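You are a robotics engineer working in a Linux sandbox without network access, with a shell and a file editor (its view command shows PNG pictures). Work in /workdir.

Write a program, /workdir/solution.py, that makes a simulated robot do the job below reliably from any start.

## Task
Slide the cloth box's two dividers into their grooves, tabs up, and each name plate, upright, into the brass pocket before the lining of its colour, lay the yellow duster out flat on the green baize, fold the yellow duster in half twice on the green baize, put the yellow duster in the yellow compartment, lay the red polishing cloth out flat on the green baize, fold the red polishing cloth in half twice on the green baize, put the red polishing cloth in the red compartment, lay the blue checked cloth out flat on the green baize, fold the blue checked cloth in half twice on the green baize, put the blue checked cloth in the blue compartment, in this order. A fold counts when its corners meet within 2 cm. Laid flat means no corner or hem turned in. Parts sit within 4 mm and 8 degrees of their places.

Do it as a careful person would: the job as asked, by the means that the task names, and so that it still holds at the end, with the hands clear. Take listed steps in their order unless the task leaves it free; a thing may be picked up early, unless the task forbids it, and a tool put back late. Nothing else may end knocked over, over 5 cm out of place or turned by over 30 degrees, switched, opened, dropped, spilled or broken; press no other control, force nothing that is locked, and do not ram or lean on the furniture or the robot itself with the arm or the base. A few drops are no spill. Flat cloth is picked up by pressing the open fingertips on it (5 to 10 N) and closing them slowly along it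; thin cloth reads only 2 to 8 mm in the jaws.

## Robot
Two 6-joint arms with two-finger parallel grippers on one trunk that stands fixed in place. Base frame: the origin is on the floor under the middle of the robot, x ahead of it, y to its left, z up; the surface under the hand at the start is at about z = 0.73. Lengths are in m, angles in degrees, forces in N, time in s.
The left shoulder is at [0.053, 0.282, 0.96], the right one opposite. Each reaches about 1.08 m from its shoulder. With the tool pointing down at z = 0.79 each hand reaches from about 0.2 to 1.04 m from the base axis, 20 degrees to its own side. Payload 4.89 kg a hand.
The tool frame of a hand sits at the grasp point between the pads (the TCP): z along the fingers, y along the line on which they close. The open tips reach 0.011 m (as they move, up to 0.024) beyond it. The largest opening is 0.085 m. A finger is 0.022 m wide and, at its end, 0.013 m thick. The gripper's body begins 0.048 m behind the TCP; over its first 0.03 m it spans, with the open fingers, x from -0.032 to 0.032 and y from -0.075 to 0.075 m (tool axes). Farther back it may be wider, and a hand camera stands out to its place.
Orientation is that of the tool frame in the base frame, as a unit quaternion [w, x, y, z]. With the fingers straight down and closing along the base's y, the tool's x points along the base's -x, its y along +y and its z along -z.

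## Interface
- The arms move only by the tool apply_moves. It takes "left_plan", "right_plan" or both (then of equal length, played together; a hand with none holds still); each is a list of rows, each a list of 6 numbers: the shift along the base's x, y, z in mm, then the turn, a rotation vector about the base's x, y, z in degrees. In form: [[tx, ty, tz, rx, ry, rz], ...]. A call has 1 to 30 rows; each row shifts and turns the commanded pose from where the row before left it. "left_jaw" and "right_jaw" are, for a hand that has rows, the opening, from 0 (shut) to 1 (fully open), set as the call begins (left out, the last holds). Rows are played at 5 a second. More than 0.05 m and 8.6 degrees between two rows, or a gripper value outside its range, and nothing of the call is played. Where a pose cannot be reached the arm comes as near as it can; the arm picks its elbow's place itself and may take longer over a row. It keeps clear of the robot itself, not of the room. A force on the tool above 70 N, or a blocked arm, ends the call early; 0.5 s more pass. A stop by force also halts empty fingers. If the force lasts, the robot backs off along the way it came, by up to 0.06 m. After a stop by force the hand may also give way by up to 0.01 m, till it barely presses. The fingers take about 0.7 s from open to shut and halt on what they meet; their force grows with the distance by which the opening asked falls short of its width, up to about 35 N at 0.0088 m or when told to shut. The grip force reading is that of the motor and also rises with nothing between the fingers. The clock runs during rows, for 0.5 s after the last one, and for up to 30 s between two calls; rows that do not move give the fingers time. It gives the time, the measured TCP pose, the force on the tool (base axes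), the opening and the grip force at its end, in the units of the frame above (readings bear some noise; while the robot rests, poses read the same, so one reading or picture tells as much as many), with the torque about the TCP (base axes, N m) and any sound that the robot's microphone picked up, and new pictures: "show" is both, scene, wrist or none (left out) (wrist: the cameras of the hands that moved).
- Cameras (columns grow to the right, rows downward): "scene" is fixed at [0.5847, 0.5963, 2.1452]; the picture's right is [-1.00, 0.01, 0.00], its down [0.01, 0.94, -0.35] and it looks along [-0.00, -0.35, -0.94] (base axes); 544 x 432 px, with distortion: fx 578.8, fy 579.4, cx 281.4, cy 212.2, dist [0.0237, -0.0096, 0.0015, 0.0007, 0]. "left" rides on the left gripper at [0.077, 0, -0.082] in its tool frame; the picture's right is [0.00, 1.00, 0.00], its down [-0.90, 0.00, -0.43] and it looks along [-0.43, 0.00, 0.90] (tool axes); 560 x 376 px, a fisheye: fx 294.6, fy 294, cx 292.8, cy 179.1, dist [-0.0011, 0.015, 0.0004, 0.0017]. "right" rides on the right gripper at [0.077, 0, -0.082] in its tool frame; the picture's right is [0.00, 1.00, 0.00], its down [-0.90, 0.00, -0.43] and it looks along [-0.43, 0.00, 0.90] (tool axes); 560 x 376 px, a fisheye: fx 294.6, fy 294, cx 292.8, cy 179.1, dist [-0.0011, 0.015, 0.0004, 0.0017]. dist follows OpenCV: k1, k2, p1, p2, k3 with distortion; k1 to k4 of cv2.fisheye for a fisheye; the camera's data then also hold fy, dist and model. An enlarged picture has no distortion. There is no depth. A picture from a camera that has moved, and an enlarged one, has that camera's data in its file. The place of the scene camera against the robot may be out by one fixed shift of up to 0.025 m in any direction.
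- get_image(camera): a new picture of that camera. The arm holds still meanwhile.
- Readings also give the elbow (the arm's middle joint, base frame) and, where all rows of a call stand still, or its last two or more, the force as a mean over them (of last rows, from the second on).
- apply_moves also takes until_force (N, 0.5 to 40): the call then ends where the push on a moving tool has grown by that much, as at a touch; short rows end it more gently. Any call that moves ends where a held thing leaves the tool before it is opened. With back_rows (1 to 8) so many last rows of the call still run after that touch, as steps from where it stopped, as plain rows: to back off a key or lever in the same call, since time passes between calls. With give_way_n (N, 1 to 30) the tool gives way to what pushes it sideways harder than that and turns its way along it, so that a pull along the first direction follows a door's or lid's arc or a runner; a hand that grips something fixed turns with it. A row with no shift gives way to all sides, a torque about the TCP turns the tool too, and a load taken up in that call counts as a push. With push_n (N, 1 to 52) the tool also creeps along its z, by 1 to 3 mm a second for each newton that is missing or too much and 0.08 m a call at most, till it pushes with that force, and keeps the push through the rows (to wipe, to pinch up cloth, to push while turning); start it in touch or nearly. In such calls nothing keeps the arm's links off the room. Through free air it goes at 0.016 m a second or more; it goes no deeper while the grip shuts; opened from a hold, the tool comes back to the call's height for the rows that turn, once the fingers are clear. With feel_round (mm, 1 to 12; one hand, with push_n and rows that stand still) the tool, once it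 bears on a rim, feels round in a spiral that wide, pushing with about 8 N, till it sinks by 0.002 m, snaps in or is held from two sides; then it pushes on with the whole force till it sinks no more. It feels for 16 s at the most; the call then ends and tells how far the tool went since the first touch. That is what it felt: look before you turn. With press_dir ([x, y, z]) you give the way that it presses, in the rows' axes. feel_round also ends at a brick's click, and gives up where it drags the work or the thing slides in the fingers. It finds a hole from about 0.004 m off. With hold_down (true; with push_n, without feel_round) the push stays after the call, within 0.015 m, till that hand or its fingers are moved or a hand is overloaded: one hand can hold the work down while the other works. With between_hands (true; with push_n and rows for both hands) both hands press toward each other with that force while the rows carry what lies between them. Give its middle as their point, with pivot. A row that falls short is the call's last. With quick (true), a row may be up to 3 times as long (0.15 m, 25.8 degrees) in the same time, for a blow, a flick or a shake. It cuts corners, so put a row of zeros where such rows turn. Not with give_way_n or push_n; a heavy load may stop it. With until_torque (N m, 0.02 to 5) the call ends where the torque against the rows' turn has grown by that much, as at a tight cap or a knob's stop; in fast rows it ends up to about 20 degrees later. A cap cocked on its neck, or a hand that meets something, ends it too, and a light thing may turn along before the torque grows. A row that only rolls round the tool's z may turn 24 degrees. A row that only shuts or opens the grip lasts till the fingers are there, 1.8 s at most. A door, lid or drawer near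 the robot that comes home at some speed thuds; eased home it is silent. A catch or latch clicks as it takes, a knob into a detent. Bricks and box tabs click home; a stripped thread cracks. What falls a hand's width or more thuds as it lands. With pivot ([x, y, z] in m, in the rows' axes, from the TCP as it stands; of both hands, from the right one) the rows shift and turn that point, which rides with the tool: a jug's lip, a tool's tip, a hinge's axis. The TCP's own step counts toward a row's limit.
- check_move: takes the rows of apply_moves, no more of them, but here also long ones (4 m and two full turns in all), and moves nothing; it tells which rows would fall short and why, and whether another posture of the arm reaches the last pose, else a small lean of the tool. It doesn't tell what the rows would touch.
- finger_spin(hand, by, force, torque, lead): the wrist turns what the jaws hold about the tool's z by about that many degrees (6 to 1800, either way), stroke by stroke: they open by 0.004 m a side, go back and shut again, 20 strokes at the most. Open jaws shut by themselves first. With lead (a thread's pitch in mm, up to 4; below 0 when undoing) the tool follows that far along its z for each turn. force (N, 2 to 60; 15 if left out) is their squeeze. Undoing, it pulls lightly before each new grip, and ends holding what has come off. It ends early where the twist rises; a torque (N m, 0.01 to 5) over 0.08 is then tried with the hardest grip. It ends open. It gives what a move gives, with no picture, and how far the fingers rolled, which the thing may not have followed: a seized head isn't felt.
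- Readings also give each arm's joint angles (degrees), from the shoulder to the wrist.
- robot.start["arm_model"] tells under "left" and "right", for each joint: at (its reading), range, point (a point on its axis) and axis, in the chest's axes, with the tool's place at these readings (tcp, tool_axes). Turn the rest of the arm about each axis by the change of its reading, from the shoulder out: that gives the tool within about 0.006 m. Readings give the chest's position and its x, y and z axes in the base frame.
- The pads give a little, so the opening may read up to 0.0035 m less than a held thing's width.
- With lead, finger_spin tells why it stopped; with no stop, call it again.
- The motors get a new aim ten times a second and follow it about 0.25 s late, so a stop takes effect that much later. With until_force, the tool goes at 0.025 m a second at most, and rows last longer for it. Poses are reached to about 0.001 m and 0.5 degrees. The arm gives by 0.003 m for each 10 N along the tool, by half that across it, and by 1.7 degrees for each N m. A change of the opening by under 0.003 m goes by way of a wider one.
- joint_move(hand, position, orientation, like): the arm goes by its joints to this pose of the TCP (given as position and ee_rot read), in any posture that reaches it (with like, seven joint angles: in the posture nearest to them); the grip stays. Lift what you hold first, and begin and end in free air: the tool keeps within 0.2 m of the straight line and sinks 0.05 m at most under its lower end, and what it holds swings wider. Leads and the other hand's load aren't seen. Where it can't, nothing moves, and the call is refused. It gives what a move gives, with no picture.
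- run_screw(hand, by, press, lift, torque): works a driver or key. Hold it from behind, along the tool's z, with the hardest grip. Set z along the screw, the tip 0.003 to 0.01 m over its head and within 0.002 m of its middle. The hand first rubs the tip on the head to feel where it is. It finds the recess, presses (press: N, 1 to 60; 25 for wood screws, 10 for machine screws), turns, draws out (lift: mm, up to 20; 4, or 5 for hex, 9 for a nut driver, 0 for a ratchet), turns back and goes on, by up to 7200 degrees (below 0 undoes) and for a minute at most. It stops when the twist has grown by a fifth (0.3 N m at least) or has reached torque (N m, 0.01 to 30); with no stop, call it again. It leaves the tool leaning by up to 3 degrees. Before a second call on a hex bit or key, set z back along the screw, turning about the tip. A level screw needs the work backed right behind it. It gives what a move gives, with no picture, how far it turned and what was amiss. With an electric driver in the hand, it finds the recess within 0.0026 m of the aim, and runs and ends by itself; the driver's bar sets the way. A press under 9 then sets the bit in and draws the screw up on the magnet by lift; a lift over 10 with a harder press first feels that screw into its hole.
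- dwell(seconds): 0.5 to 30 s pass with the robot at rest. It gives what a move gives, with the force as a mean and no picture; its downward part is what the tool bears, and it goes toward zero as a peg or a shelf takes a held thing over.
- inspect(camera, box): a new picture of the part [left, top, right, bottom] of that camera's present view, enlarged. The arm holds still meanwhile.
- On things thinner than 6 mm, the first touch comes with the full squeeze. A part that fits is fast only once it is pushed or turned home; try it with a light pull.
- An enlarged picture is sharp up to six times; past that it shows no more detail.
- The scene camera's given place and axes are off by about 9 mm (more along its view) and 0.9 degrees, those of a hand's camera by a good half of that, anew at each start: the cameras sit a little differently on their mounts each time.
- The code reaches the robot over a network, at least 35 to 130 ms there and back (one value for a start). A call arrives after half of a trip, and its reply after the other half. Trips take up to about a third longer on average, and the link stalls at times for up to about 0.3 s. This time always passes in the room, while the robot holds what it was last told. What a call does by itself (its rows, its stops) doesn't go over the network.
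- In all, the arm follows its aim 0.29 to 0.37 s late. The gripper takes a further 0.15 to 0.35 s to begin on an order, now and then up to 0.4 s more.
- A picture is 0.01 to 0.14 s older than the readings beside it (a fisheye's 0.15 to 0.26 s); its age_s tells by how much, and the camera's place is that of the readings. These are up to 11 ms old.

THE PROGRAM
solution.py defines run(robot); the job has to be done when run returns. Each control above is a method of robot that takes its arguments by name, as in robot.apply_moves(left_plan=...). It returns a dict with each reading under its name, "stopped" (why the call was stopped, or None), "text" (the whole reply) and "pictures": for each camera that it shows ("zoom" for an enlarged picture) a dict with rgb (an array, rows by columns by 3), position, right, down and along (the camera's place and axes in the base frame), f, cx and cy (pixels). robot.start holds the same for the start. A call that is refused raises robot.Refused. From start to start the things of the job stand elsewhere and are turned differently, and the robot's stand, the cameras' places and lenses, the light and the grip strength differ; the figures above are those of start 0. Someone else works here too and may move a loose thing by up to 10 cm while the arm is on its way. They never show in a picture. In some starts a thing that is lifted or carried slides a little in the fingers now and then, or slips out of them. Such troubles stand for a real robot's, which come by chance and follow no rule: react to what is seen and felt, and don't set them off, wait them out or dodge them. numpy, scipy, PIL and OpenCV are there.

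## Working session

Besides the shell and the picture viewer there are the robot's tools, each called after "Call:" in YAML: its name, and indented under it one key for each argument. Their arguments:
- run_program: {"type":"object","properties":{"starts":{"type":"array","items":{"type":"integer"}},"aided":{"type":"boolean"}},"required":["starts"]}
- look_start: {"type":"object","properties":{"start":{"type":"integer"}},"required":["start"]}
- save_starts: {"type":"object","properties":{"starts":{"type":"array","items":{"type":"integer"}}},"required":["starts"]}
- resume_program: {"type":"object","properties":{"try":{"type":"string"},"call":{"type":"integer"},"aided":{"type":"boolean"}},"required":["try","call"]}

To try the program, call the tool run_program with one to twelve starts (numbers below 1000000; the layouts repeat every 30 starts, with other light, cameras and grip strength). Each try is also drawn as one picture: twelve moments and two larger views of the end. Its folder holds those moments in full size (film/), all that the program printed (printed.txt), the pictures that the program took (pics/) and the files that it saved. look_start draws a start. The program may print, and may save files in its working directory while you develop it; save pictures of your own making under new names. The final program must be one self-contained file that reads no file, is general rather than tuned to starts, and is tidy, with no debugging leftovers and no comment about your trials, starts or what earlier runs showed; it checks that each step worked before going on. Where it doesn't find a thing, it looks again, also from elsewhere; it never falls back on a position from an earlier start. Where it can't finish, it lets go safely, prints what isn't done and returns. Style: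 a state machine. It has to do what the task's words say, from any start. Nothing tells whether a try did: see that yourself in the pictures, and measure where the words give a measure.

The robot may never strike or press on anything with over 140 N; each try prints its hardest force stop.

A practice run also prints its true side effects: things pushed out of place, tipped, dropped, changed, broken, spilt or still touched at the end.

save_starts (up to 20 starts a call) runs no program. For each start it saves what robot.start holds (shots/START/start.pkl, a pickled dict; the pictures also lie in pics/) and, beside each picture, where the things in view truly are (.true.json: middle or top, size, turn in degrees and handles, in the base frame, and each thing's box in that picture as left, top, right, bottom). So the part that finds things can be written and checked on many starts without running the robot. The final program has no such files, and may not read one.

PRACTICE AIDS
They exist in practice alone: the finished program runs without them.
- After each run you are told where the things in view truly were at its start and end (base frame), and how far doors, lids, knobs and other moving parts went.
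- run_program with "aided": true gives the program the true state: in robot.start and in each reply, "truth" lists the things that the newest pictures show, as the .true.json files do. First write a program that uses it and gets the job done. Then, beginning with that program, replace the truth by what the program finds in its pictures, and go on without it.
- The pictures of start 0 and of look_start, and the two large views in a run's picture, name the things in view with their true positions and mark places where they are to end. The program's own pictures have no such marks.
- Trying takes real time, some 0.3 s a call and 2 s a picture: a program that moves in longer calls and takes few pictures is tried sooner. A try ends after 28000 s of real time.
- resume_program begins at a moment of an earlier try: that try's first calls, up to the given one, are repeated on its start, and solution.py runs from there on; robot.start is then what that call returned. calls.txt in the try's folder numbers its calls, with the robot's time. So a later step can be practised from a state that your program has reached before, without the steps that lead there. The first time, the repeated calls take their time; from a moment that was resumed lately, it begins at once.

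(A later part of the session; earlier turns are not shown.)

View /workdir/v/a.png

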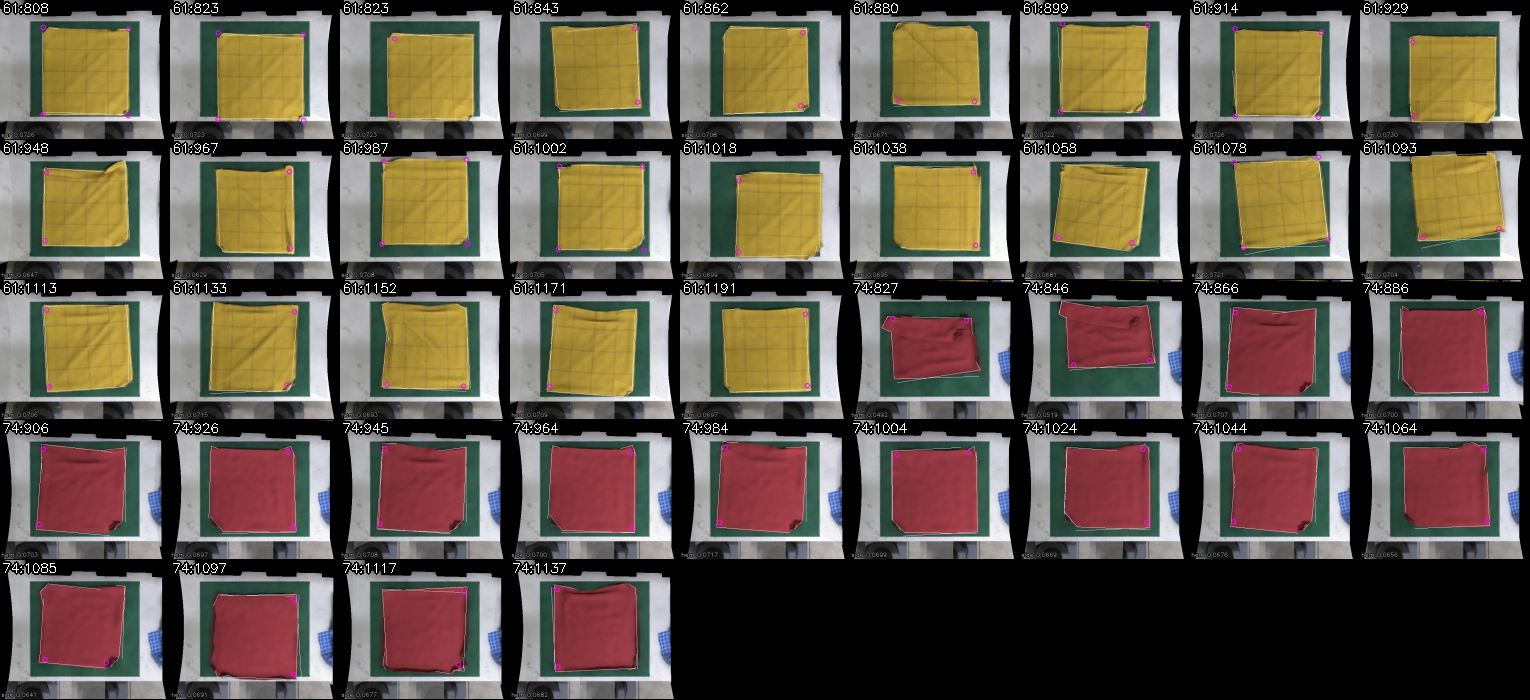

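```bash
cd /workdir && wc -l src/*.py && cat src/g_cloth.py
```

```text
   415 src/a_geometry.py
   302 src/b_robot.py
   239 src/c_table.py
   458 src/d_things.py
   333 src/dd_stray.py
   159 src/e_outline.py
   284 src/f_pair.py
   244 src/g_cloth.py
   184 src/h_fold.py
   248 src/z_job.py
  2866 total
# ---------------------------------------------------------------- a cloth

SIDE_LENGTH = 0.272
HEM_INSET = 0.008
END_INSET = 0.016
HEM_BEYOND_TIPS = 0.038
# Corners nearer together than NEAT are left alone; those nearer than MET count as met.
NEAT = 0.009
MET = 0.017
# The fingertips' way as they turn a strip's end over: the share of the way, their height and their lean.
TURNING = ((0.07, 0.03, 0), (0.26, 0.07, -12), (0.5, 0.088, -28), (0.79, 0.066, -40), (0.96, 0.026, -40), (1, 0.012, -40))
# The fingertips' way as they lift a folded cloth (into it, up) and as they lay it down (from the compartment's middle, up).
LIFTING = ((0.02, 0.05), (0.07, 0.13), (0.08, 0.22))
LAYING = ((-0.058, 0.22), (-0.058, 0.145), (-0.08, 0.118), (-0.04, 0.092), (0.008, 0.042), (0.022, 0.017), (0.04, 0.015))
LEAVING = ((0.05, 0.04), (0.03, 0.1), (-0.04, 0.14))

Hold = namedtuple("Hold", "kind a b inward")


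def squareness(corner):
    """How much a bend of the outline looks like one of the cloth's own corners, from 0 to 1."""
    shortest = min(length for _, length in corner.legs)
    return float(np.exp(-((corner.angle - 92) / 20) ** 2 - (corner.blunt / 0.015) ** 2) * min(1, shortest / 0.05))


def on_hem(kind, a, b, inward):
    """The hold of a hem by its two ends."""
    way = unit(b - a)
    inward = across(way) * np.sign(across(way) @ inward)
    return Hold(kind, a + END_INSET * way + HEM_INSET * inward, b - END_INSET * way + HEM_INSET * inward, inward)


def holds(outline, rng):
    """Ways to take hold of a cloth that is not yet flat, each with how promising it is."""
    for p, q in combinations(outline.corners, 2):
        way, length = unit(q.tip - p.tip), np.linalg.norm(q.tip - p.tip)
        (u, _), (p_in, _) = sorted(p.legs, key=lambda leg: -leg[0] @ way)
        (v, _), (q_in, _) = sorted(q.legs, key=lambda leg: leg[0] @ way)
        straight = min(u @ way, -v @ way) > np.cos(np.radians(18)) and p_in @ q_in > 0
        score = min(squareness(p), squareness(q)) * np.exp(-((length - SIDE_LENGTH + 0.004) / 0.018) ** 2)
        if straight and score > 0.15:
            hold = on_hem("hem", p.tip, q.tip, p_in + q_in)
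            yield 3 + score + 0.3 * hold.inward[0] + rng.uniform(0, 0.15), hold
    for p, q in sides(outline.quadrilateral()) if outline.area > 0.045 else ():
        ends = [outline.corner_near(point, 0.02) for point in (p, q)]
        score = sum(squareness(end) for end in ends if end) / 2 + rng.uniform(0, 0.3)
        if 0.21 < np.linalg.norm(q - p) < 0.3:
            yield 1.3 + score, on_hem("side", p, q, outline.middle - p)
    for corner in outline.corners:
        for (u, run), (v, other) in (corner.legs, corner.legs[::-1]):
            if run > 0.12 and squareness(corner) > 0.1:
                score = squareness(corner) * rng.uniform(0.3, 0.6) + 6 * min(run, 0.22) + 4 * min(other, 0.15) - 0.6
                yield score, on_hem("leg", corner.tip, corner.tip + u * min(run, rng.uniform(0.2, 0.25)), v)
    for angle in rng.uniform(0, 180, 6):
        reach = outline.points @ toward(angle)
        a, b = (p + 0.018 * unit(outline.middle - p) for p in outline.points[[np.argmin(reach), np.argmax(reach)]])
        yield 0.65 + np.linalg.norm(a - b), Hold("span", a, b, None)


class Cloth:
    """One cloth, and the moves that lay it out."""

    def __init__(self, name, colour, body, table, box):
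        self.name, self.colour, self.body, self.table, self.box = name, colour, body, table, box
        self.pair = Pair(body, table)
        self.rng = np.random.default_rng(0)
        self.middle = None
        self.tried = []
        self.missed = False

    def outline(self, views, plan):
        allowed = ~self.box.lining(self.colour, plan)
        return Outline(patch_of(self.colour, views, plan, [self.table.visible(view, plan) & allowed for view in views]), plan)

    def spot(self, views):
        """Search the table for it in these views."""
        low, high = self.table.bounds
        try:
            outline = self.outline(views, Plan(low - 0.03, high + 0.03, self.table.level + 0.01, 0.003))
            self.middle = outline.middle if outline.area > 0.0015 else None
        except Astray:
            self.middle = None

    def find(self):
        """Its outline from near; if it is not where it was last seen, search the table and look again."""
        for ahead in (0.0, 0.15, -0.06, None):
            if self.middle is not None:
                views = self.table.close_views(at(self.middle, self.table.level), 0.35, 0.14)
                with suppress(Astray):
                    outline = self.outline(views, Plan(self.middle - 0.22, self.middle + 0.22, self.table.level + 0.008, 0.001))
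                    if outline.area > (0.004 if ahead == 0 else 0.0012):
                        return outline
            if ahead is not None:
                self.spot(self.table.overview(ahead))
        raise Trouble(f"the {self.name} was not found")

    def look(self, height=0.002):
        """Its outline on the baize, and the views of both hands that show it."""
        middle = self.table.middle
        self.pair.to_lookout()
        views = [self.body.look(hand) for hand in HANDS]
        if not self.box.fit(views):
            self.box.locate()
            self.pair.to_lookout()
        outline = self.outline(views, Plan(middle - (0.22, 0.27), middle + (0.22, 0.27), self.table.level + height, 0.001))
        self.middle = outline.middle
        if outline.area < 0.004 or outline.cut_off(views):
            raise Astray(f"the {self.name} is not on the baize")
        return outline, views

    def is_open(self, outline):
        """Whether it lies on the baize at its full size, but perhaps for a small corner."""
        tips, missing = outline.squared()
        dbg("open?", round(outline.area, 4), np.array([np.linalg.norm(a - b) for a, b in sides(tips)]), missing, round(outline.straying(tips), 4), (np.abs(tips - self.table.middle) - BAIZE_HALF).max(0))  #DBG
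        return (outline.area > 0.0702 and min(np.linalg.norm(a - b) for a, b in sides(tips)) > SIDE_LENGTH - 0.011
                and outline.straying(tips) < max(0.011, missing.max()) and missing.max() < 0.024
                and np.all(np.abs(tips - self.table.middle) < np.array(BAIZE_HALF) + 0.013))

    def smooth(self, tip, missing):
        """Unroll a corner that is turned in: draw it inward, and stroke it out again; tells whether there was room."""
        way = unit(np.sign(tip - self.middle))
        pin, width = tip - way * min(2 * missing + 0.05, 0.085), min(2 * missing + 0.045, 0.08)
        single = handiest(self.body, self.table, pin, way, width)
        if single:
            self.tried.append("corner")
            single.stroke(pin, 0.032, 0.008, width)
        return bool(single)

    def ends(self, outline):
        """Places to pinch a heap at, as (point, way into it); those farthest from its middle tend to come first."""
        picks = {int(np.argmax(outline.points @ toward(angle))) for angle in range(0, 360, 20)}
        ends = sorted(outline.points[list(picks)],
                      key=lambda p: -np.linalg.norm(p - outline.middle) * self.rng.uniform(0.85, 1.15))
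        places = [(p + 0.022 * unit(outline.middle - p), unit(outline.middle - p)) for p in ends]
        places += [(outline.middle, toward(angle)) for angle in (0, 90)]
        return [(point, way) for point, way in places
                if all(self.table.supports([point - way * PINCH / 2, point + way * PINCH / 2], 0.003))]

    def catch(self, outline):
        """Pinch a heap by an end with one hand; gives the hand."""
        body, table = self.body, self.table
        for point, inward in self.ends(outline):
            options = []
            for hand, quarter in product(HANDS, (90, -90)):
                single = Single(body, table, hand, inward, quarter)
                poses = [single.tips(point, height, 2, PINCH) for height in (0.1, 0.025, 0.01)]
                options.append((single.awkwardness(poses) - 60 * SIDE[hand] * (point[1] - table.middle[1] / 2), hand, poses))
            cost, hand, poses = min(options, key=lambda option: option[0])
            if cost == np.inf:
                continue
            dbg_outline("heap", outline, [point])  #DBG
            table.bring(hand, poses[0], PINCH, onward=[Pose(table.at(0, -0.18 * SIDE[hand]))])
            body.travel({hand: poses[1:2]}, step=0.03)
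            body.shift({hand: -0.032 * UP}, step=0.005, until_force=4)
            body.press([hand])
            body.sweep({hand: -inward}, PINCH, 0)
            body.shift({hand: 0.06 * UP})
            if not body.loaded(hand):
                raise Trouble("the heap was not caught")
            return hand
        raise Trouble("there is no room to take hold of the heap")

    def trail(self, hand):
        """Let the cloth hang from one hand, and trail it across the baize."""
        body, table, side = self.body, self.table, SIDE[hand]
        here = body.pose(hand)
        table.make_way(hand, Pose(table.at(0, -0.18 * side)))
        marks = [table.at(-0.02, 0.19 * side, 0.39), table.at(-0.02, 0.17 * side, 0.3),
                 table.at(-0.02, -0.08 * side, 0.07), table.at(-0.02, -0.15 * side, 0.04)]
        path = [body.stance(hand, at(here.p, table.level + 0.39), body.arms[hand].yaw(here))]
        body.travel({hand: path + [body.stance(hand, mark) for mark in marks]})
        body.stay([hand], 1, jaw=0.02)
        body.shift({hand: [0, -0.03 * side, 0]})
        body.shift({hand: 0.08 * UP})

    def put_down(self):
        """Free the hands; if one has the cloth up in the air, it lays it on the baize first."""
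        body, level = self.body, self.table.level
        holding = [hand for hand in HANDS if body.loaded(hand) and body.pose(hand).p[2] > level + 0.12][:1]
        others = [hand for hand in HANDS if hand not in holding]
        body.stay(others, 1, jaw=0.03)
        for hand in others:
            body.follow({hand: [self.table.raised(hand, body.pose(hand))]})
        self.table.untangle()
        for hand in holding:
            self.trail(hand)

    def hanging(self, stand):
        slack = max(stand.span - 0.02, 0.09)
        return [stand.moved(height=0.06, span=slack), stand.moved(height=0.2, span=slack),
                Stand(self.table.middle[0] - 0.11, self.table.middle[1], 0.29, 90, slack)]

    def spread(self, outline):
        """Make one attempt to lay the cloth flat, by the most promising hold that the hands can take."""
        def promise(entry):
            score, hold = entry
            return score - (0.8 if outline.area < 0.06 else 0.1) * self.tried[-3:].count(hold.kind) ** 2 / 2

        promising = [entry for entry in holds(outline, self.rng) if promise(entry) > -1 and outline.area > 0.016]
        for _, hold in sorted(promising, key=promise, reverse=True):
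            for stand in sorted((Stand.on(hold.a, hold.b), Stand.on(hold.b, hold.a)), key=lambda s: abs(s.angle - 90)):
                if self.missed and hold.inward is not None:
                    stand = stand._replace(tilt=3 * np.sign(hold.inward @ stand.front))
                if self.pair.prepare(stand, self.hanging(stand)):
                    dbg_outline(self.colour, outline, [hold.a, hold.b], hold.kind)  #DBG
                    dbg("hold", hold.kind, np.array(stand), self.missed)  #DBG
                    self.tried.append(hold.kind)
                    return self.lay(hold, stand)
        self.tried.append("heap")
        return self.trail(self.catch(outline))

    def landing(self, span, whole_hem):
        """The farthest stand at which a held edge can be let go, with room left to iron it or to take it again."""
        pair, (x, y) = self.pair, self.table.middle
        for far in np.arange(0.106 if whole_hem else 0.09, 0, -0.003):
            end = Stand(x + far, y, 0.01, 90, span)
            if whole_hem:
                roomy = far < 0.078 or pair.ironing(end, toward(0), 0.023)[1]
            else:
                roomy = far < 0.05 or pair.plan([end.moved((0.025, 0), height=0)], [PINCH])
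            if roomy and pair.plan([end], [LOOSE]):
                break
        return end

    def lay(self, hold, stand):
        """Pinch at a stand, let the cloth hang taut between the hands, and trail it down on the baize."""
        pair = self.pair
        scooping, self.missed = self.missed, True
        pair.pinch(stand, hold.inward if scooping else None)
        *lift, hang = self.hanging(stand)
        pair.move(lift, step=0.05)
        self.missed = False
        pair.leans = None
        pair.move([hang], step=0.05, rest=2)
        span = max(pair.stretch(), stand.span) - 0.006
        dbg("taut", stand.span, span)  #DBG
        whole_hem = hold.kind in ("hem", "side", "leg") and 0.21 < span < 0.26
        end = self.landing(span, whole_hem)
        back = self.table.near - 0.02 if whole_hem else self.table.middle[0] - 0.155
        pair.move([end._replace(x=back, height=0.28), end._replace(x=back, height=0.235),
                   end.moved((-0.065, 0), height=0.04), end], step=0.04)
        pair.let_go(end, toward(0))
        if whole_hem:
            pair.iron(end, toward(0))
```

```bash
cd /workdir && cat src/f_pair.py
```

```text
# ---------------------------------------------------------------- both hands on a cloth

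LEANS = sorted(product(range(-30, 50, 10), repeat=2), key=lambda leans: leans[0] ** 2 + leans[1] ** 2)
LOOSE = 0.018
PINCH = 0.044


class Stand(namedtuple("Stand", "x y height angle span tilt", defaults=[0.0])):
    """A place of the two hands side by side, their fingers closing across the line between them.

    x, y is the middle between the fingertips, height their height over the table, angle the
    heading from the right to the left, and tilt how far the fingers point to the pair's front.
    """

    @staticmethod
    def on(left, right, height=0.0):
        return Stand(*(left + right)[:2] / 2, height, 90 + wrap(heading(left - right) - 90),
                     np.linalg.norm((left - right)[:2]))

    @property
    def middle(self):
        return np.array([self.x, self.y])

    @property
    def front(self):
        return toward(self.angle - 90)

    def point(self, hand):
        return self.middle + toward(self.angle) * SIDE[hand] * self.span / 2

    def moved(self, by=(0.0, 0.0), **changes):
        return self._replace(x=self.x + by[0], y=self.y + by[1], **changes)

    def toward(self, other, share):
        return Stand(*(np.array(self) + share * (np.array(other) - self)))


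class Pair:
    """The two hands working together on the table."""

    def __init__(self, body, table):
        self.body, self.table = body, table
        self.leans = None

    def present(self):
        left, right = (self.body.pose(hand)([0, 0, tip_reach(0)]) for hand in HANDS)
        return Stand.on(left, right, (left[2] + right[2]) / 2 - self.table.level)

    def hand_at(self, hand, stand, lean, opening):
        """A hand's pose at a stand, leaning so far outward; off the table it tilts as need be."""
        inward = stand.angle - (180 if hand == "left" else 0)
        point = at(stand.point(hand), self.table.level + stand.height)
        for more in (0,) if stand.height < 0.002 else (0, 12, -12, 24, -24, 36, -36):
            r = turn(at(-toward(stand.angle), 0) * (stand.tilt + more)) @ pointing(inward, lean, inward)
            pose = tips_at(point, r, opening)
            if self.body.reaches(hand, pose) and (stand.height > 0.1 or self.body.room(pose, opening) > 0.004):
                return pose
        return None

    def unbroken(self, hand, poses):
        """Whether the wrist can go from each of these poses to the next without turning the long way round."""
        return np.all(np.abs(np.diff([self.body.arms[hand].yaw(pose) for pose in poses])) < 150)

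    def plan(self, stands, openings, leans=None):
        """The least leans with which both hands can take these stands, and their poses there; or None."""
        known = {}

        def path(hand, lean):
            if (hand, lean) not in known:
                poses = list(takewhile(bool, (self.hand_at(hand, s, lean, w) for s, w in zip(stands, openings))))
                known[hand, lean] = poses if len(poses) == len(stands) and self.unbroken(hand, poses) else None
            return known[hand, lean]

        for left, right in ([leans] if leans else []) + LEANS:
            if path("left", left) and path("right", right):
                paths = {"left": path("left", left), "right": path("right", right)}
                if all(self.body.clearance(dict(zip(HANDS, poses))) > 0.003 for poses in zip(*paths.values())):
                    return (left, right), paths
        return None

    def route(self, stands, opening=0.0, start=None, leans=None):
        """The leans and paths that take the hands from start through these stands, or None."""
        marks = []
        for last, stand in zip([start or self.present(), *stands], stands):
            count = int(abs(stand.angle - last.angle) // 30) + 1
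            marks += [last.toward(stand, (k + 1) / count) for k in range(count)]
        planned = self.plan(marks, [opening] * len(marks), leans)
        if planned:
            return planned
        paths = {hand: [] for hand in HANDS}
        for mark in marks:
            planned = self.plan([mark], [opening], leans if mark.height < 0.07 else None)
            if planned is None:
                return None
            for hand in HANDS:
                paths[hand] += planned[1][hand]
        return (planned[0], paths) if all(self.unbroken(hand, paths[hand]) for hand in HANDS) else None

    def on_table(self, stand):
        """The stand and opening for a pinch in which no finger comes down beyond the table's near edge."""
        inward = stand.front * np.sign(stand.front[0])
        beyond = self.table.near + 0.004 - min(stand.point(hand)[0] for hand in HANDS) + inward[0] * PINCH / 2
        narrowing = np.clip(beyond / max(inward[0], 0.3), 0, PINCH / 2)
        return stand.moved(inward * narrowing / 2), PINCH - narrowing

    def prepare(self, stand, onward):
        """Choose leans for a pinch at a stand; tells whether the hands can get there and go on from it."""
        stand, opening = self.on_table(stand)
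        planned = abs(stand.angle - 90) < 115 and opening > 0.027 and self.plan([stand, stand], [opening, 0])
        route = planned and self.route([stand.moved(height=0.09), stand, *onward], leans=planned[0])
        if route and self.body.passable({hand: [pose.shifted([0, -0.006 * SIDE[hand], 0]) for pose in path]
                                         for hand, path in route[1].items()}):
            self.leans = planned[0]
            return True
        return False

    def move(self, stands, opening=0.0, brisk=False, **how):
        """Go through stands, keeping the present leans where that can be done."""
        route = self.route(stands, opening, leans=self.leans)
        if route is None:
            raise Trouble("the two hands cannot go that way together")
        self.leans, paths = route
        (self.body.hurry if brisk else self.body.travel)(paths, **how)

    def to_lookout(self):
        """Bring the empty hands over the baize, each camera over its half."""
        here, there = self.present(), Stand(*self.table.middle, 0.27, 90, 0.19)
        wide = {hand: WIDEST for hand in HANDS}
        route = here.span < 0.4 and self.route([here.moved(height=max(here.height, 0.11)), there])
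        if route and self.body.passable(route[1]):
            self.body.hurry(route[1], jaws=wide, rest=2)
        else:
            self.table.send({hand: path[0] for hand, path in self.plan([there], [0])[1].items()}, jaws=wide, rest=2)
        self.leans = None

    def pinch(self, stand, inward=None):
        """Pinch at a stand. Given the way into the cloth, the inner fingers pin it and the outer ones scoop."""
        (stand, opening), leans = self.on_table(stand), self.leans
        self.move([stand.moved(height=0.09)], opening, brisk=True, jaws={hand: opening for hand in HANDS}, rest=1)
        self.leans = leans
        self.move([stand.moved(height=0.02), stand.moved(height=0.0005)], opening, step=0.025)
        if inward is None:
            self.body.pinch(HANDS)
        else:
            self.body.press(HANDS)
            self.body.sweep({hand: -inward for hand in HANDS}, opening, 0)
        if not all(self.body.loaded(hand) for hand in HANDS):
            raise Trouble("the cloth was not caught by both hands")

    def stretch(self):
        """Draw the hands apart until the cloth is taut; gives their span."""
        if self.body.shift({hand: [0, 0.1 * SIDE[hand], 0] for hand in HANDS}, step=0.005, until_force=2):
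            raise Trouble("the cloth did not come taut between the hands")
        return self.present().span

    def let_go(self, stand, way):
        """Ease the fingers open, and draw them off so that what they held falls that way."""
        self.body.stay(HANDS, 1, jaw=LOOSE)
        offs = [stand.moved(way * far, height=stand.height + 0.025) for far in (0.03, 0.02, 0.01, 0.0)]
        self.move([next((off for off in offs if self.plan([off], [LOOSE])), offs[-1])], LOOSE, step=0.013)

    def ironing(self, stand, way, width):
        """The stand from which to iron a hem that was laid down at another, and the plan for a stroke so wide."""
        start = stand.moved(-0.014 * way, height=0.0005, tilt=0.0)
        return start, self.plan([start, start.moved(way * width / 2)], [0, width], self.leans)

    def iron(self, stand, way):
        """Pin the cloth with the rear fingers, and stroke the front ones out over its hem as far as there is room."""
        for width in (0.034, 0.028, 0.023, 0.017, 0.011):
            start, planned = self.ironing(stand, way, width)
            if planned:
                self.leans = planned[0]
                self.move([start.moved(height=0.035)], jaws={hand: 0 for hand in HANDS}, rest=1)
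                self.move([start], step=0.015)
                self.body.press(HANDS)
                self.body.sweep({hand: way for hand in HANDS}, 0, width)
                self.body.shift({hand: 0.04 * UP for hand in HANDS})
                return

    def drag(self, points, shifts):
        """Slide the uppermost cloth at a left and a right point by these shifts; tells whether that was in reach."""
        start, end = Stand.on(*points), Stand.on(*points + shifts)
        planned = self.plan([start, end], [0, 0])
        if not planned:
            return False
        self.move([start.moved(height=0.09)], brisk=True, jaws={hand: 0 for hand in HANDS}, rest=1)
        self.leans = planned[0]
        self.move([start.moved(height=0.02), start.moved(height=0.002)], step=0.025)
        self.body.drag(dict(zip(HANDS, shifts)))
        return True


# ---------------------------------------------------------------- one hand on a cloth

BITE = 0.032
THICKEST_GRIP = 0.0068


class Single:
    """One hand working on the table, its fingers closing along a given way."""

    def __init__(self, body, table, hand, way, quarter, floor=0.0):
        """quarter is the hand's yaw counted from the way, 90 or -90; floor is the height of what the cloth lies on."""
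        self.body, self.table, self.hand = body, table, hand
        self.way, self.quarter, self.level = way, quarter, table.level + floor

    def tips(self, point, height, lean=0.0, opening=0.0):
        """The pose with the fingertips over a point, pointing along the way by lean; None if it cannot be taken."""
        for roll in (0, 10, -10, 20, -20, 30, -30):
            r = turn(at(self.way, 0) * roll) @ pointing(heading(self.way) + self.quarter, lean, heading(self.way))
            pose = tips_at(at(point, self.level + height), r, opening)
            if self.body.reaches(self.hand, pose) and self.body.room(pose, opening) > 0.003:
                return pose
        return None

    def awkwardness(self, poses):
        """How far the poses lean and turn the wrist; infinite if they cannot be taken one after the other."""
        if not all(poses):
            return np.inf
        arm = self.body.arms[self.hand]
        yaws = np.array([arm.yaw(pose) - arm.heading(pose) for pose in poses])
        if np.any(np.abs(np.diff(yaws)) > 170):
            return np.inf
        return np.mean([abs(pose.r[2, 0]) for pose in poses]) * 200 + np.abs(yaws).max() / 10

    def over_edge(self, edge):
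        """The poses that bring the open fingers down on an edge that the way leads into."""
        return [self.tips(edge + self.way * (BITE - PINCH / 2), height, 3, PINCH) for height in (0.1, 0.025, 0.001)]

    def scoop(self, edge):
        """Pin the cloth with the inner finger, and scoop all layers of its edge up against it with the outer one.

        A thick grip is a wad that leaves some layers loose: that is stroked out, and the edge is taken a little off.
        """
        body, hand = self.body, self.hand
        self.table.bring(hand, self.over_edge(edge)[0], PINCH, rest=1)
        for aside in (0.0, 0.007, -0.007):
            down = self.over_edge(edge + across(self.way) * aside + self.way * aside / 2)[1:]
            if not all(down):
                break
            body.travel({hand: down}, step=0.025)
            body.press([hand])
            body.sweep({hand: -self.way}, PINCH, 0)
            dbg("grip", "scoop", body.opening(hand))  #DBG
            if body.loaded(hand) and body.opening(hand) < THICKEST_GRIP:
                return
            body.sweep({hand: -self.way}, 0, PINCH)
            body.shift({hand: 0.025 * UP})
        raise Trouble("the cloth's edge was not caught")

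    def let_go(self):
        self.body.stay([self.hand], 1, jaw=0.022)
        self.body.shift({self.hand: at(self.way * 0.036, 0.022)}, step=0.013)

    def touch(self, point, opening=0.0):
        """Bear down with one fingertip at a point, and the other one that far on along the way."""
        body, hand = self.body, self.hand
        above, *down = (self.tips(point + self.way * opening / 2, height, 0, opening) for height in (0.035, 0.015, 0.002))
        if not (above and all(down)):
            raise Trouble("the hand cannot come down on that part of the cloth")
        if body.is_at(hand, above, 0.09, 50):
            body.travel({hand: [above]}, jaws={hand: opening}, rest=1)
        else:
            self.table.bring(hand, above, opening, rest=1)
        body.travel({hand: down}, step=0.02)
        body.press([hand])

    def stroke(self, point, *openings):
        """Pin the cloth at a point with one finger, and stroke along the way with the other, from opening to opening."""
        self.touch(point, openings[0])
        for first, last in zip(openings, openings[1:]):
            self.body.sweep({self.hand: self.way}, first, last)
        self.body.shift({self.hand: 0.04 * UP})


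def handiest(body, table, point, way, opening=0.0, floor=0.0):
    """The hand, and its turn, that works most easily at a point with its fingers closing along a way; or None."""
    def cost(single):
        poses = [single.tips(point + way * opening * share, height, 0, opening * 2 * share)
                 for share, height in ((0, 0.1), (0, 0.002), (0.25, 0.002), (0.5, 0.002), (0.5, 0.04))]
        return single.awkwardness(poses) - 60 * SIDE[single.hand] * (point[1] - table.middle[1] / 2)

    best = min((Single(body, table, hand, way, quarter, floor) for hand, quarter in product(HANDS, (90, -90))), key=cost)
    return best if cost(best) < np.inf else None
```

```bash
cd /workdir && cat src/h_fold.py src/z_job.py
```

```text
# ---------------------------------------------------------------- folding and stowing

def is_packet(whole, top):
    """Whether a cloth's outline and its top layer are those of one that is folded twice."""
    return np.all(np.abs(np.array(whole.size()) - SIDE_LENGTH / 2) < 0.026) and top.area > 0.0125


class Folder:
    """Folds a cloth that lies flat, keeping track of its four corners, and puts it in the box."""

    def __init__(self, cloth, flat):
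        self.cloth, self.body, self.table, self.pair = cloth, cloth.body, cloth.table, cloth.pair
        near_right, far_right, far_left, near_left = flat.squared()[0]
        self.lower = np.array([far_left, far_right])
        self.upper = np.array([near_left, near_right])
        self.whole = flat
        self.way = self.end = self.mending = None
        self.hand = self.empty = self.open_corner = None

    def examine(self):
        """Look at the folded cloth; gives its top layer."""
        self.whole, views = self.cloth.look(0.004)
        frame = [at(point, self.table.level) for point in self.whole.frame()]
        return top_layer([self.body.zoom(view, frame) for view in views], self.cloth.colour, self.whole)

    def fold_once(self):
        """Take the near hem by its ends, and turn it over onto the far one."""
        pair = self.pair
        hold = on_hem("hem", *self.upper, self.lower[0] - self.upper[0])
        goal = on_hem("hem", *self.lower, -hold.inward)
        stand, way = Stand.on(hold.a, hold.b), -goal.inward
        end = Stand.on(goal.a, goal.b).moved(-way * (HEM_BEYOND_TIPS - HEM_INSET), height=0.01, span=stand.span)
        arc = [stand.toward(end, share).moved(height=height)
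               for share, height in ((0.25, 0.04), (0.5, 0.085), (0.73, 0.07), (0.93, 0.025))] + [end]
        if not pair.prepare(stand, arc):
            raise Trouble("the first fold is out of the hands' reach")
        dbg("fold one", way, np.array(stand), np.array(end), pair.leans)  #DBG
        pair.pinch(stand, hold.inward)
        pair.move(arc, step=0.025, rest=1)
        pair.let_go(end, way)
        pair.iron(end, way)

    def first_gap(self):
        """How far apart the corners are that the first fold should bring together."""
        top = self.examine()
        self.upper = top.own_corners()[[2, 1]]
        self.lower = np.array([self.whole.within(corner) for corner in self.lower])
        gap = max(scatter(corners) for corners in zip(self.upper, self.lower, self.whole.quadrilateral()[[2, 1]]))
        width, length = self.whole.size()
        dbg("GAP1", round(gap, 4), (self.upper - self.lower).ravel(), top.squared()[1][[2, 1]], round(width, 4), round(length, 4))  #DBG
        dbg_outline("strip", top, [*self.upper, *self.lower], f"{gap * 1000:.0f}")  #DBG
        neat = abs(width - SIDE_LENGTH / 2) < 0.022 and abs(length - SIDE_LENGTH) < 0.025 and top.area > 0.028
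        return gap if neat else np.inf

    def match_first(self):
        """Slide the upper corners onto the lower ones."""
        for inset in (0.024, 0.04, 0.06, 0.08):
            if self.pair.drag(self.upper - [[inset, 0.022], [inset, -0.022]], self.lower - self.upper - [0.002, 0]):
                break

    def fold_twice(self):
        """Take one end of the strip by its middle, and turn it over onto the other end."""
        ends = sorted(self.whole.ends(), key=lambda point: -point[1])
        options = []
        for index, hand, quarter in product((0, 1), HANDS, (90, -90)):
            near, far = ends[1 - index], ends[index]
            single = Single(self.body, self.table, hand, unit(far - near), quarter)
            start, end = near + single.way * BITE, far - single.way * BITE
            arc = [single.tips(start + share * (end - start), height, lean) for share, height, lean in TURNING]
            cost = single.awkwardness(single.over_edge(near) + arc) - 3 * SIDE[hand] * single.way[1]
            options.append((cost, single, index, near, end, arc))
        cost, single, self.end, near, end, arc = min(options, key=lambda option: option[0])
        if cost == np.inf:
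            raise Trouble("the second fold is out of the hands' reach")
        dbg("fold two", single.hand, single.way, single.quarter, cost)  #DBG
        self.way = single.way
        single.scoop(near)
        self.body.travel({single.hand: arc}, step=0.025, rest=1)
        single.let_go()
        single.stroke(end - 0.018 * single.way, 0, 0.048)

    def four_corners(self, top):
        """The corners of the twice folded cloth, from its top layer down.

        Those of the lower half are where they were last seen, unless one of them shows elsewhere.
        """
        uppermost, outermost = top.own_corners()[2 - self.end], self.whole.quadrilateral()[2 - self.end]
        under = (self.upper - self.lower)[1 - self.end]
        turned = np.array([uppermost, self.whole.within(uppermost + under - 2 * (under @ self.way) * self.way)])
        lying = np.array([self.whole.within(corners[self.end]) for corners in (self.upper, self.lower)])
        if np.linalg.norm(turned - outermost, axis=1).min() > 0.007:
            lying += min(outermost - lying, key=np.linalg.norm)
        return np.vstack([turned, lying])

    def second_gap(self):
        """How far apart the four corners are; notes the top layer's corner and the shift that would mend that."""
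        top = self.examine()
        corners = self.four_corners(top)
        gap = scatter([*corners, self.whole.quadrilateral()[2 - self.end]])
        dbg("GAP2", round(gap, 4), (corners[:3] - corners[3]).ravel(), top.squared()[1][2 - self.end], np.array(self.whole.size()), top.area)  #DBG
        dbg_outline("packet", top, corners, f"{gap * 1000:.0f}")  #DBG
        self.mending = corners[0], corners[2:].mean(axis=0) - corners[:2].mean(axis=0), 0.0
        return gap if is_packet(self.whole, top) else np.inf

    def match_second(self):
        """Slide the upper half onto the lower one."""
        corner, shift, floor = self.mending
        point = corner + unit(self.whole.middle - corner) * 0.04
        single = handiest(self.body, self.table, point, self.way, floor=floor)
        if single:
            single.touch(point)
            self.body.drag({single.hand: shift})

    def carrying(self, hinge):
        """The hand that takes the folded cloth by its last fold, and its ways up and down into the compartment."""
        place = self.cloth.box.compartment(self.cloth.colour)
        way = place.r[:2, 1] * np.sign(place.r[0, 1])
        options = []
        for hand, quarter, flip in product(HANDS, (90, -90), (-1, 1)):
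            taker = Single(self.body, self.table, hand, self.way, quarter)
            layer = Single(self.body, self.table, hand, way, flip * quarter)
            up = [taker.tips(hinge + self.way * (BITE + far), height) for far, height in LIFTING]
            for lean in range(0, 49, 8):
                down = [layer.tips(place.p[:2] + way * far, height, lean, LOOSE) for far, height in LAYING + LEAVING]
                if all(down):
                    cost = taker.awkwardness(taker.over_edge(hinge) + up + down) + lean + 10 * flip
                    options.append((cost, taker, up, down, -way + flip * np.sign(across(self.way)[0]) * across(way)))
                    break
        cost, *best = min(options, key=lambda option: option[0], default=[np.inf])
        if cost == np.inf:
            raise Trouble(f"no hand can take the {self.cloth.name} to its compartment")
        dbg("carry", best[0].hand, best[0].quarter, cost, swing_and_twist(best[2][-1].r), best[3])  #DBG
        return best

    def view_into_box(self):
        """An enlargement of the compartment, from over it."""
        body, box, hand = self.body, self.cloth.box, self.hand
        for _ in range(2):
            self.table.bring(hand, body.viewpoint(hand, box.compartment(self.cloth.colour).p, 0.26, 0, 8), WIDEST, rest=2)
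            view = body.look(hand)
            if box.fit([view]):
                return body.zoom(view, box.compartment(self.cloth.colour)(rectangle(0.09, 0.09, 0.02)), 0.03)
            box.locate()
        raise Trouble(f"the {self.cloth.colour} compartment was not made out")

    def stow(self):
        """Let the folded cloth hang from its last fold, and lay it down in its compartment."""
        body = self.body
        hinge = self.whole.edge_middles(self.way, self.whole.frame().mean(axis=0))[0]
        self.hand = self.carrying(hinge)[0].hand
        self.empty = self.view_into_box()
        taker, up, down, self.open_corner = self.carrying(hinge)
        hand = taker.hand
        self.table.make_way(hand, *down)
        taker.scoop(hinge)
        body.travel({hand: up}, step=0.03)
        body.travel({hand: down[:1]}, step=0.035, rest=2)
        body.travel({hand: down[1:3]}, step=0.02)
        body.travel({hand: down[3:len(LAYING)]}, step=0.01, until_force=10)
        body.stay([hand], 1, jaw=LOOSE)
        body.travel({hand: down[len(LAYING):]}, step=0.02)

    def stowed_gap(self):
        """How far the top layer's corner is from those under it, as the cloth lies in its compartment."""
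        view, colour = self.view_into_box(), self.cloth.colour
        place = self.cloth.box.compartment(colour)
        plan = Plan(place.p[:2] - 0.125, place.p[:2] + 0.125, place.p[2] + 0.004, 0.001)
        now, before = (cv2.GaussianBlur(seen.colours(plan.points), (0, 0), 1) for seen in (view, self.empty))
        gain = np.max((now + 4) / (before + 4), axis=-1)
        lighter = gain > 1.09 * np.median(gain[coloured(before, "mahogany")])
        floor, label = (plan.region(place(rectangle(*half))) for half in ((0.084, 0.0875), (0.056, 0.06)))
        mask = coloured(now, colour) & floor & (lighter | label)
        _S["picture"] = now * (0.6 + 0.4 * mask[..., None])  #DBG
        dbg("STOWED", colour, place.p, place.yaw)  #DBG
        patch = biggest_patch(morph(morph(mask, cv2.MORPH_CLOSE, 5), cv2.MORPH_OPEN, 3))
        self.whole = Outline(morph(morph(patch, cv2.MORPH_CLOSE, 21), cv2.MORPH_OPEN, 9), plan)
        dbg_outline("stowed", self.whole)  #DBG
        top = top_layer([view], colour, self.whole)
        upper, lower = (max(corners, key=lambda corner: corner @ self.open_corner)
                        for corners in (top.own_corners(), self.whole.quadrilateral()))
        self.mending, self.way = (upper, lower - upper, FLOOR + 0.002), place.r[:2, 0]
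        dbg("GAP3", round(np.linalg.norm(lower - upper), 4), upper - lower, np.array(self.whole.size()), top.area, self.whole.middle - place.p[:2])  #DBG
        dbg_outline("boxed", top, [upper, lower], f"{np.linalg.norm(lower - upper) * 1000:.0f}")  #DBG
        return np.linalg.norm(lower - upper) if is_packet(self.whole, top) else np.inf
# ---------------------------------------------------------------- the job

CLOTHS = {"yellow": "yellow duster", "red": "red polishing cloth", "blue": "blue checked cloth"}
MOST_SETBACKS = 25
MOST_LAYS = 45
MOST_SEARCHES = 20
# What the measuring can raise on a picture that does not show what was expected.
MISREADINGS = (ValueError, LookupError, cv2.error)


class State(Enum):
    SURVEY = auto()
    NEXT = auto()
    TAKE = auto()
    GAUGE = auto()
    INSERT = auto()
    PRESS = auto()
    SEARCH = auto()
    PICK_UP = auto()
    HAND_OVER = auto()
    LAY_DOWN = auto()
    FETCH = auto()
    SPREAD = auto()
    FOLD_ONCE = auto()
    FOLD_TWICE = auto()
    STOW = auto()
    RECOVER = auto()
    GIVE_UP = auto()
    LEAVE = auto()
    DONE = auto()


class Job:
    """The state machine: each state has a method of its name, which gives the next state."""

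    def __init__(self, robot):
        self.body = body = Body(robot)
        self.table = table = Table(body)
        self.box = Box(body, table)
        slotted_block, plate_block = SlottedBlock(body, table), PlateBlock(body, table)
        dividers = [divider("first divider"), divider("second divider")]
        plates = [plate(colour) for colour in COLOURS]
        self.holders = [self.box, slotted_block, plate_block]
        self.blocks = {**dict.fromkeys(dividers, slotted_block), **dict.fromkeys(plates, plate_block)}
        self.cloths = [Cloth(name, colour, body, table, self.box) for colour, name in CLOTHS.items()]
        self.to_do = dividers + plates + self.cloths
        self.fitter = self.folder = self.found = None
        self.setbacks = self.searches = 0
        self.astray = self.wedged = False

    @property
    def thing(self):
        return self.to_do[0]

    def run(self):
        state = State.SURVEY
        while state is not State.DONE:
            dbg("STATE", state.name, self.to_do and self.thing.name)  #DBG
            try:
                state = getattr(self, state.name.lower())()
            except (Trouble, self.body.robot.Refused, *MISREADINGS) as trouble:
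                state = self.after_trouble(state, trouble)

    def after_trouble(self, state, trouble):
        print(f"{state.name}: {trouble}")
        dbg("TROUBLE", state.name, trouble)  #DBG
        self.setbacks += 1
        self.astray = isinstance(trouble, Astray) or state in (State.FETCH, State.STOW) or state is State.RECOVER and self.astray
        if state in (State.GIVE_UP, State.LEAVE):
            return State.LEAVE if state is State.GIVE_UP else State.DONE
        return State.RECOVER if self.setbacks <= MOST_SETBACKS else State.GIVE_UP

    def finished(self):
        self.to_do.pop(0)
        self.setbacks = self.searches = 0
        return State.NEXT

    def survey(self):
        self.table.survey()
        views = self.table.overview()
        for holder in self.holders:
            holder.spot(views)
        self.box.locate()
        for cloth in self.cloths:
            cloth.spot(views)
        return State.NEXT

    def next(self):
        self.fitter = self.folder = None
        if not self.to_do:
            return State.LEAVE
        if isinstance(self.thing, Cloth):
            return State.FETCH
        self.fitter = Retriever(self.body, self.table, self.box, self.thing)
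        return State.TAKE

    def free_seats(self):
        if self.thing.colour in self.box.pockets:
            return [self.box.pockets[self.thing.colour]]
        return [groove for groove in self.box.grooves
                if all(np.linalg.norm(groove.p - seat.p) > 0.01 for seat in self.box.parts.values())]

    def take(self):
        block = self.blocks[self.thing]
        block.stock(block.locate(), [part for part in self.to_do if self.blocks.get(part) is block])
        if self.thing not in block.parts:
            raise Astray(f"the {self.thing.name} is not in the {block.name}")
        self.fitter.take(block, self.free_seats())
        return State.GAUGE if self.fitter.grasp.width > self.thing.thickness else State.INSERT

    def gauge(self):
        self.fitter.gauge()
        return State.INSERT if self.fitter.sits_well() else State.LAY_DOWN

    def insert(self):
        self.fitter.approach()
        if not self.fitter.insert():
            raise Trouble(f"the {self.thing.name} did not go in")
        return State.PRESS

    def press(self):
        height = self.fitter.press_home()
        self.wedged = height > 0.002
        if not -0.0055 < height <= 0.002:
            raise Astray(f"the {self.thing.name} is not home in its seat")
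        self.box.parts[self.thing] = self.fitter.grasp.seat
        self.box.put(self.box.place)
        dbg("SEATED", self.thing.name, height)  #DBG
        return self.finished()

    def search(self):
        self.searches += 1
        if self.searches > MOST_SEARCHES:
            return State.GIVE_UP
        self.blocks[self.thing].give(self.thing)
        lower_hand = min((self.body.pose(hand).p for hand in HANDS), key=lambda point: point[2])
        finder = Finder(self.body, self.table, self.box, self.thing, self.searches)
        self.found = finder.find(at(lower_hand, self.table.level + 0.02), (0.0, 0.0, 0.0, 0.15)[self.searches % 4])
        if not self.found:
            return State.TAKE
        if not self.wedged and self.fitter.is_in_seat(self.found[0]):
            return State.PRESS
        return State.PICK_UP

    def pick_up(self):
        place, top_known = self.found
        seats, self.wedged = self.free_seats() if top_known else [], False
        if not self.fitter.pick_up(place, seats):
            self.fitter.nudge(place)
            return State.SEARCH
        return State.GAUGE if self.fitter.grasp.seat else State.HAND_OVER

    def hand_over(self):
        other = self.fitter.taking_over(self.fitter.grasp, self.free_seats())
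        if not other:
            return State.LAY_DOWN
        self.fitter.hand_over(other)
        return State.GAUGE

    def lay_down(self):
        self.fitter.lay_down()
        return State.SEARCH

    def fetch(self):
        cloth = self.thing
        cloth.trail(cloth.catch(cloth.find()))
        return State.SPREAD

    def spread(self):
        cloth = self.thing
        outline, _ = cloth.look()
        if cloth.is_open(outline):
            tips, missing = outline.squared()
            if missing.max() < 0.005:
                dbg_outline("flat", outline, tips, "flat")  #DBG
                dbg("FLAT", cloth.tried)  #DBG
                self.folder = Folder(cloth, outline)
                return State.FOLD_ONCE
            dbg_outline("ear", outline, tips, "ear")  #DBG
            dbg("ear", missing)  #DBG
            if cloth.tried[-2:] != ["corner"] * 2 and cloth.smooth(tips[np.argmax(missing)], missing.max()):
                return State.SPREAD
        if len(cloth.tried) > MOST_LAYS:
            return State.GIVE_UP
        cloth.spread(outline)
        return State.SPREAD

    def matched(self, measure, mend, neat=NEAT):
        """Measure a fold, and mend it while that does good; tells whether its corners meet."""
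        gap = measure()
        for good_enough in (neat, MET - 0.003, MET):
            if not good_enough < gap < 0.05:
                break
            mend()
            gap, before = measure(), gap
            if before < gap <= MET:
                break
        return gap <= MET

    def fold_once(self):
        self.folder.fold_once()
        return State.FOLD_TWICE if self.matched(self.folder.first_gap, self.folder.match_first) else State.SPREAD

    def fold_twice(self):
        self.folder.fold_twice()
        return State.STOW if self.matched(self.folder.second_gap, self.folder.match_second) else State.SPREAD

    def stow(self):
        self.folder.stow()
        if not self.matched(self.folder.stowed_gap, self.folder.match_second, 0.012):
            if _S.get("lenient"): dbg("BADSTOW"); return self.finished()  #DBG
            raise Trouble(f"the {self.thing.name} does not lie well in its compartment")
        return self.finished()

    def recover(self):
        body = self.body
        if not self.box.place:
            return State.SURVEY
        if isinstance(self.thing, Cloth):
            self.thing.put_down()
            return State.FETCH if self.astray else State.SPREAD
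        if self.fitter.is_held():
            body.shift({self.fitter.hand: 0.05 * UP}, step=0.01)
            return State.GAUGE if self.fitter.grasp.seat and self.setbacks % 4 else State.LAY_DOWN
        for hand in HANDS:
            if body.loaded(hand):
                body.stay([hand], 1, jaw=body.opening(hand) + 0.012)
            body.follow({hand: [self.table.raised(hand, body.pose(hand))]}, step=0.02)
        self.table.untangle()
        return State.TAKE if self.thing in self.blocks[self.thing].parts and self.setbacks % 2 else State.SEARCH

    def give_up(self):
        print("Not done:", ", ".join(thing.name for thing in self.to_do))
        if isinstance(self.thing, Cloth):
            self.thing.put_down()
        elif self.fitter and self.fitter.is_held():
            self.fitter.lay_down()
        return State.LEAVE

    def leave(self):
        for hand in filter(self.body.loaded, HANDS):
            self.table.set_down(hand)
        self.table.send({hand: self.table.waiting_pose(hand) for hand in HANDS}, {hand: WIDEST for hand in HANDS})
        return State.DONE


def run(robot):
    Job(robot).run()
```

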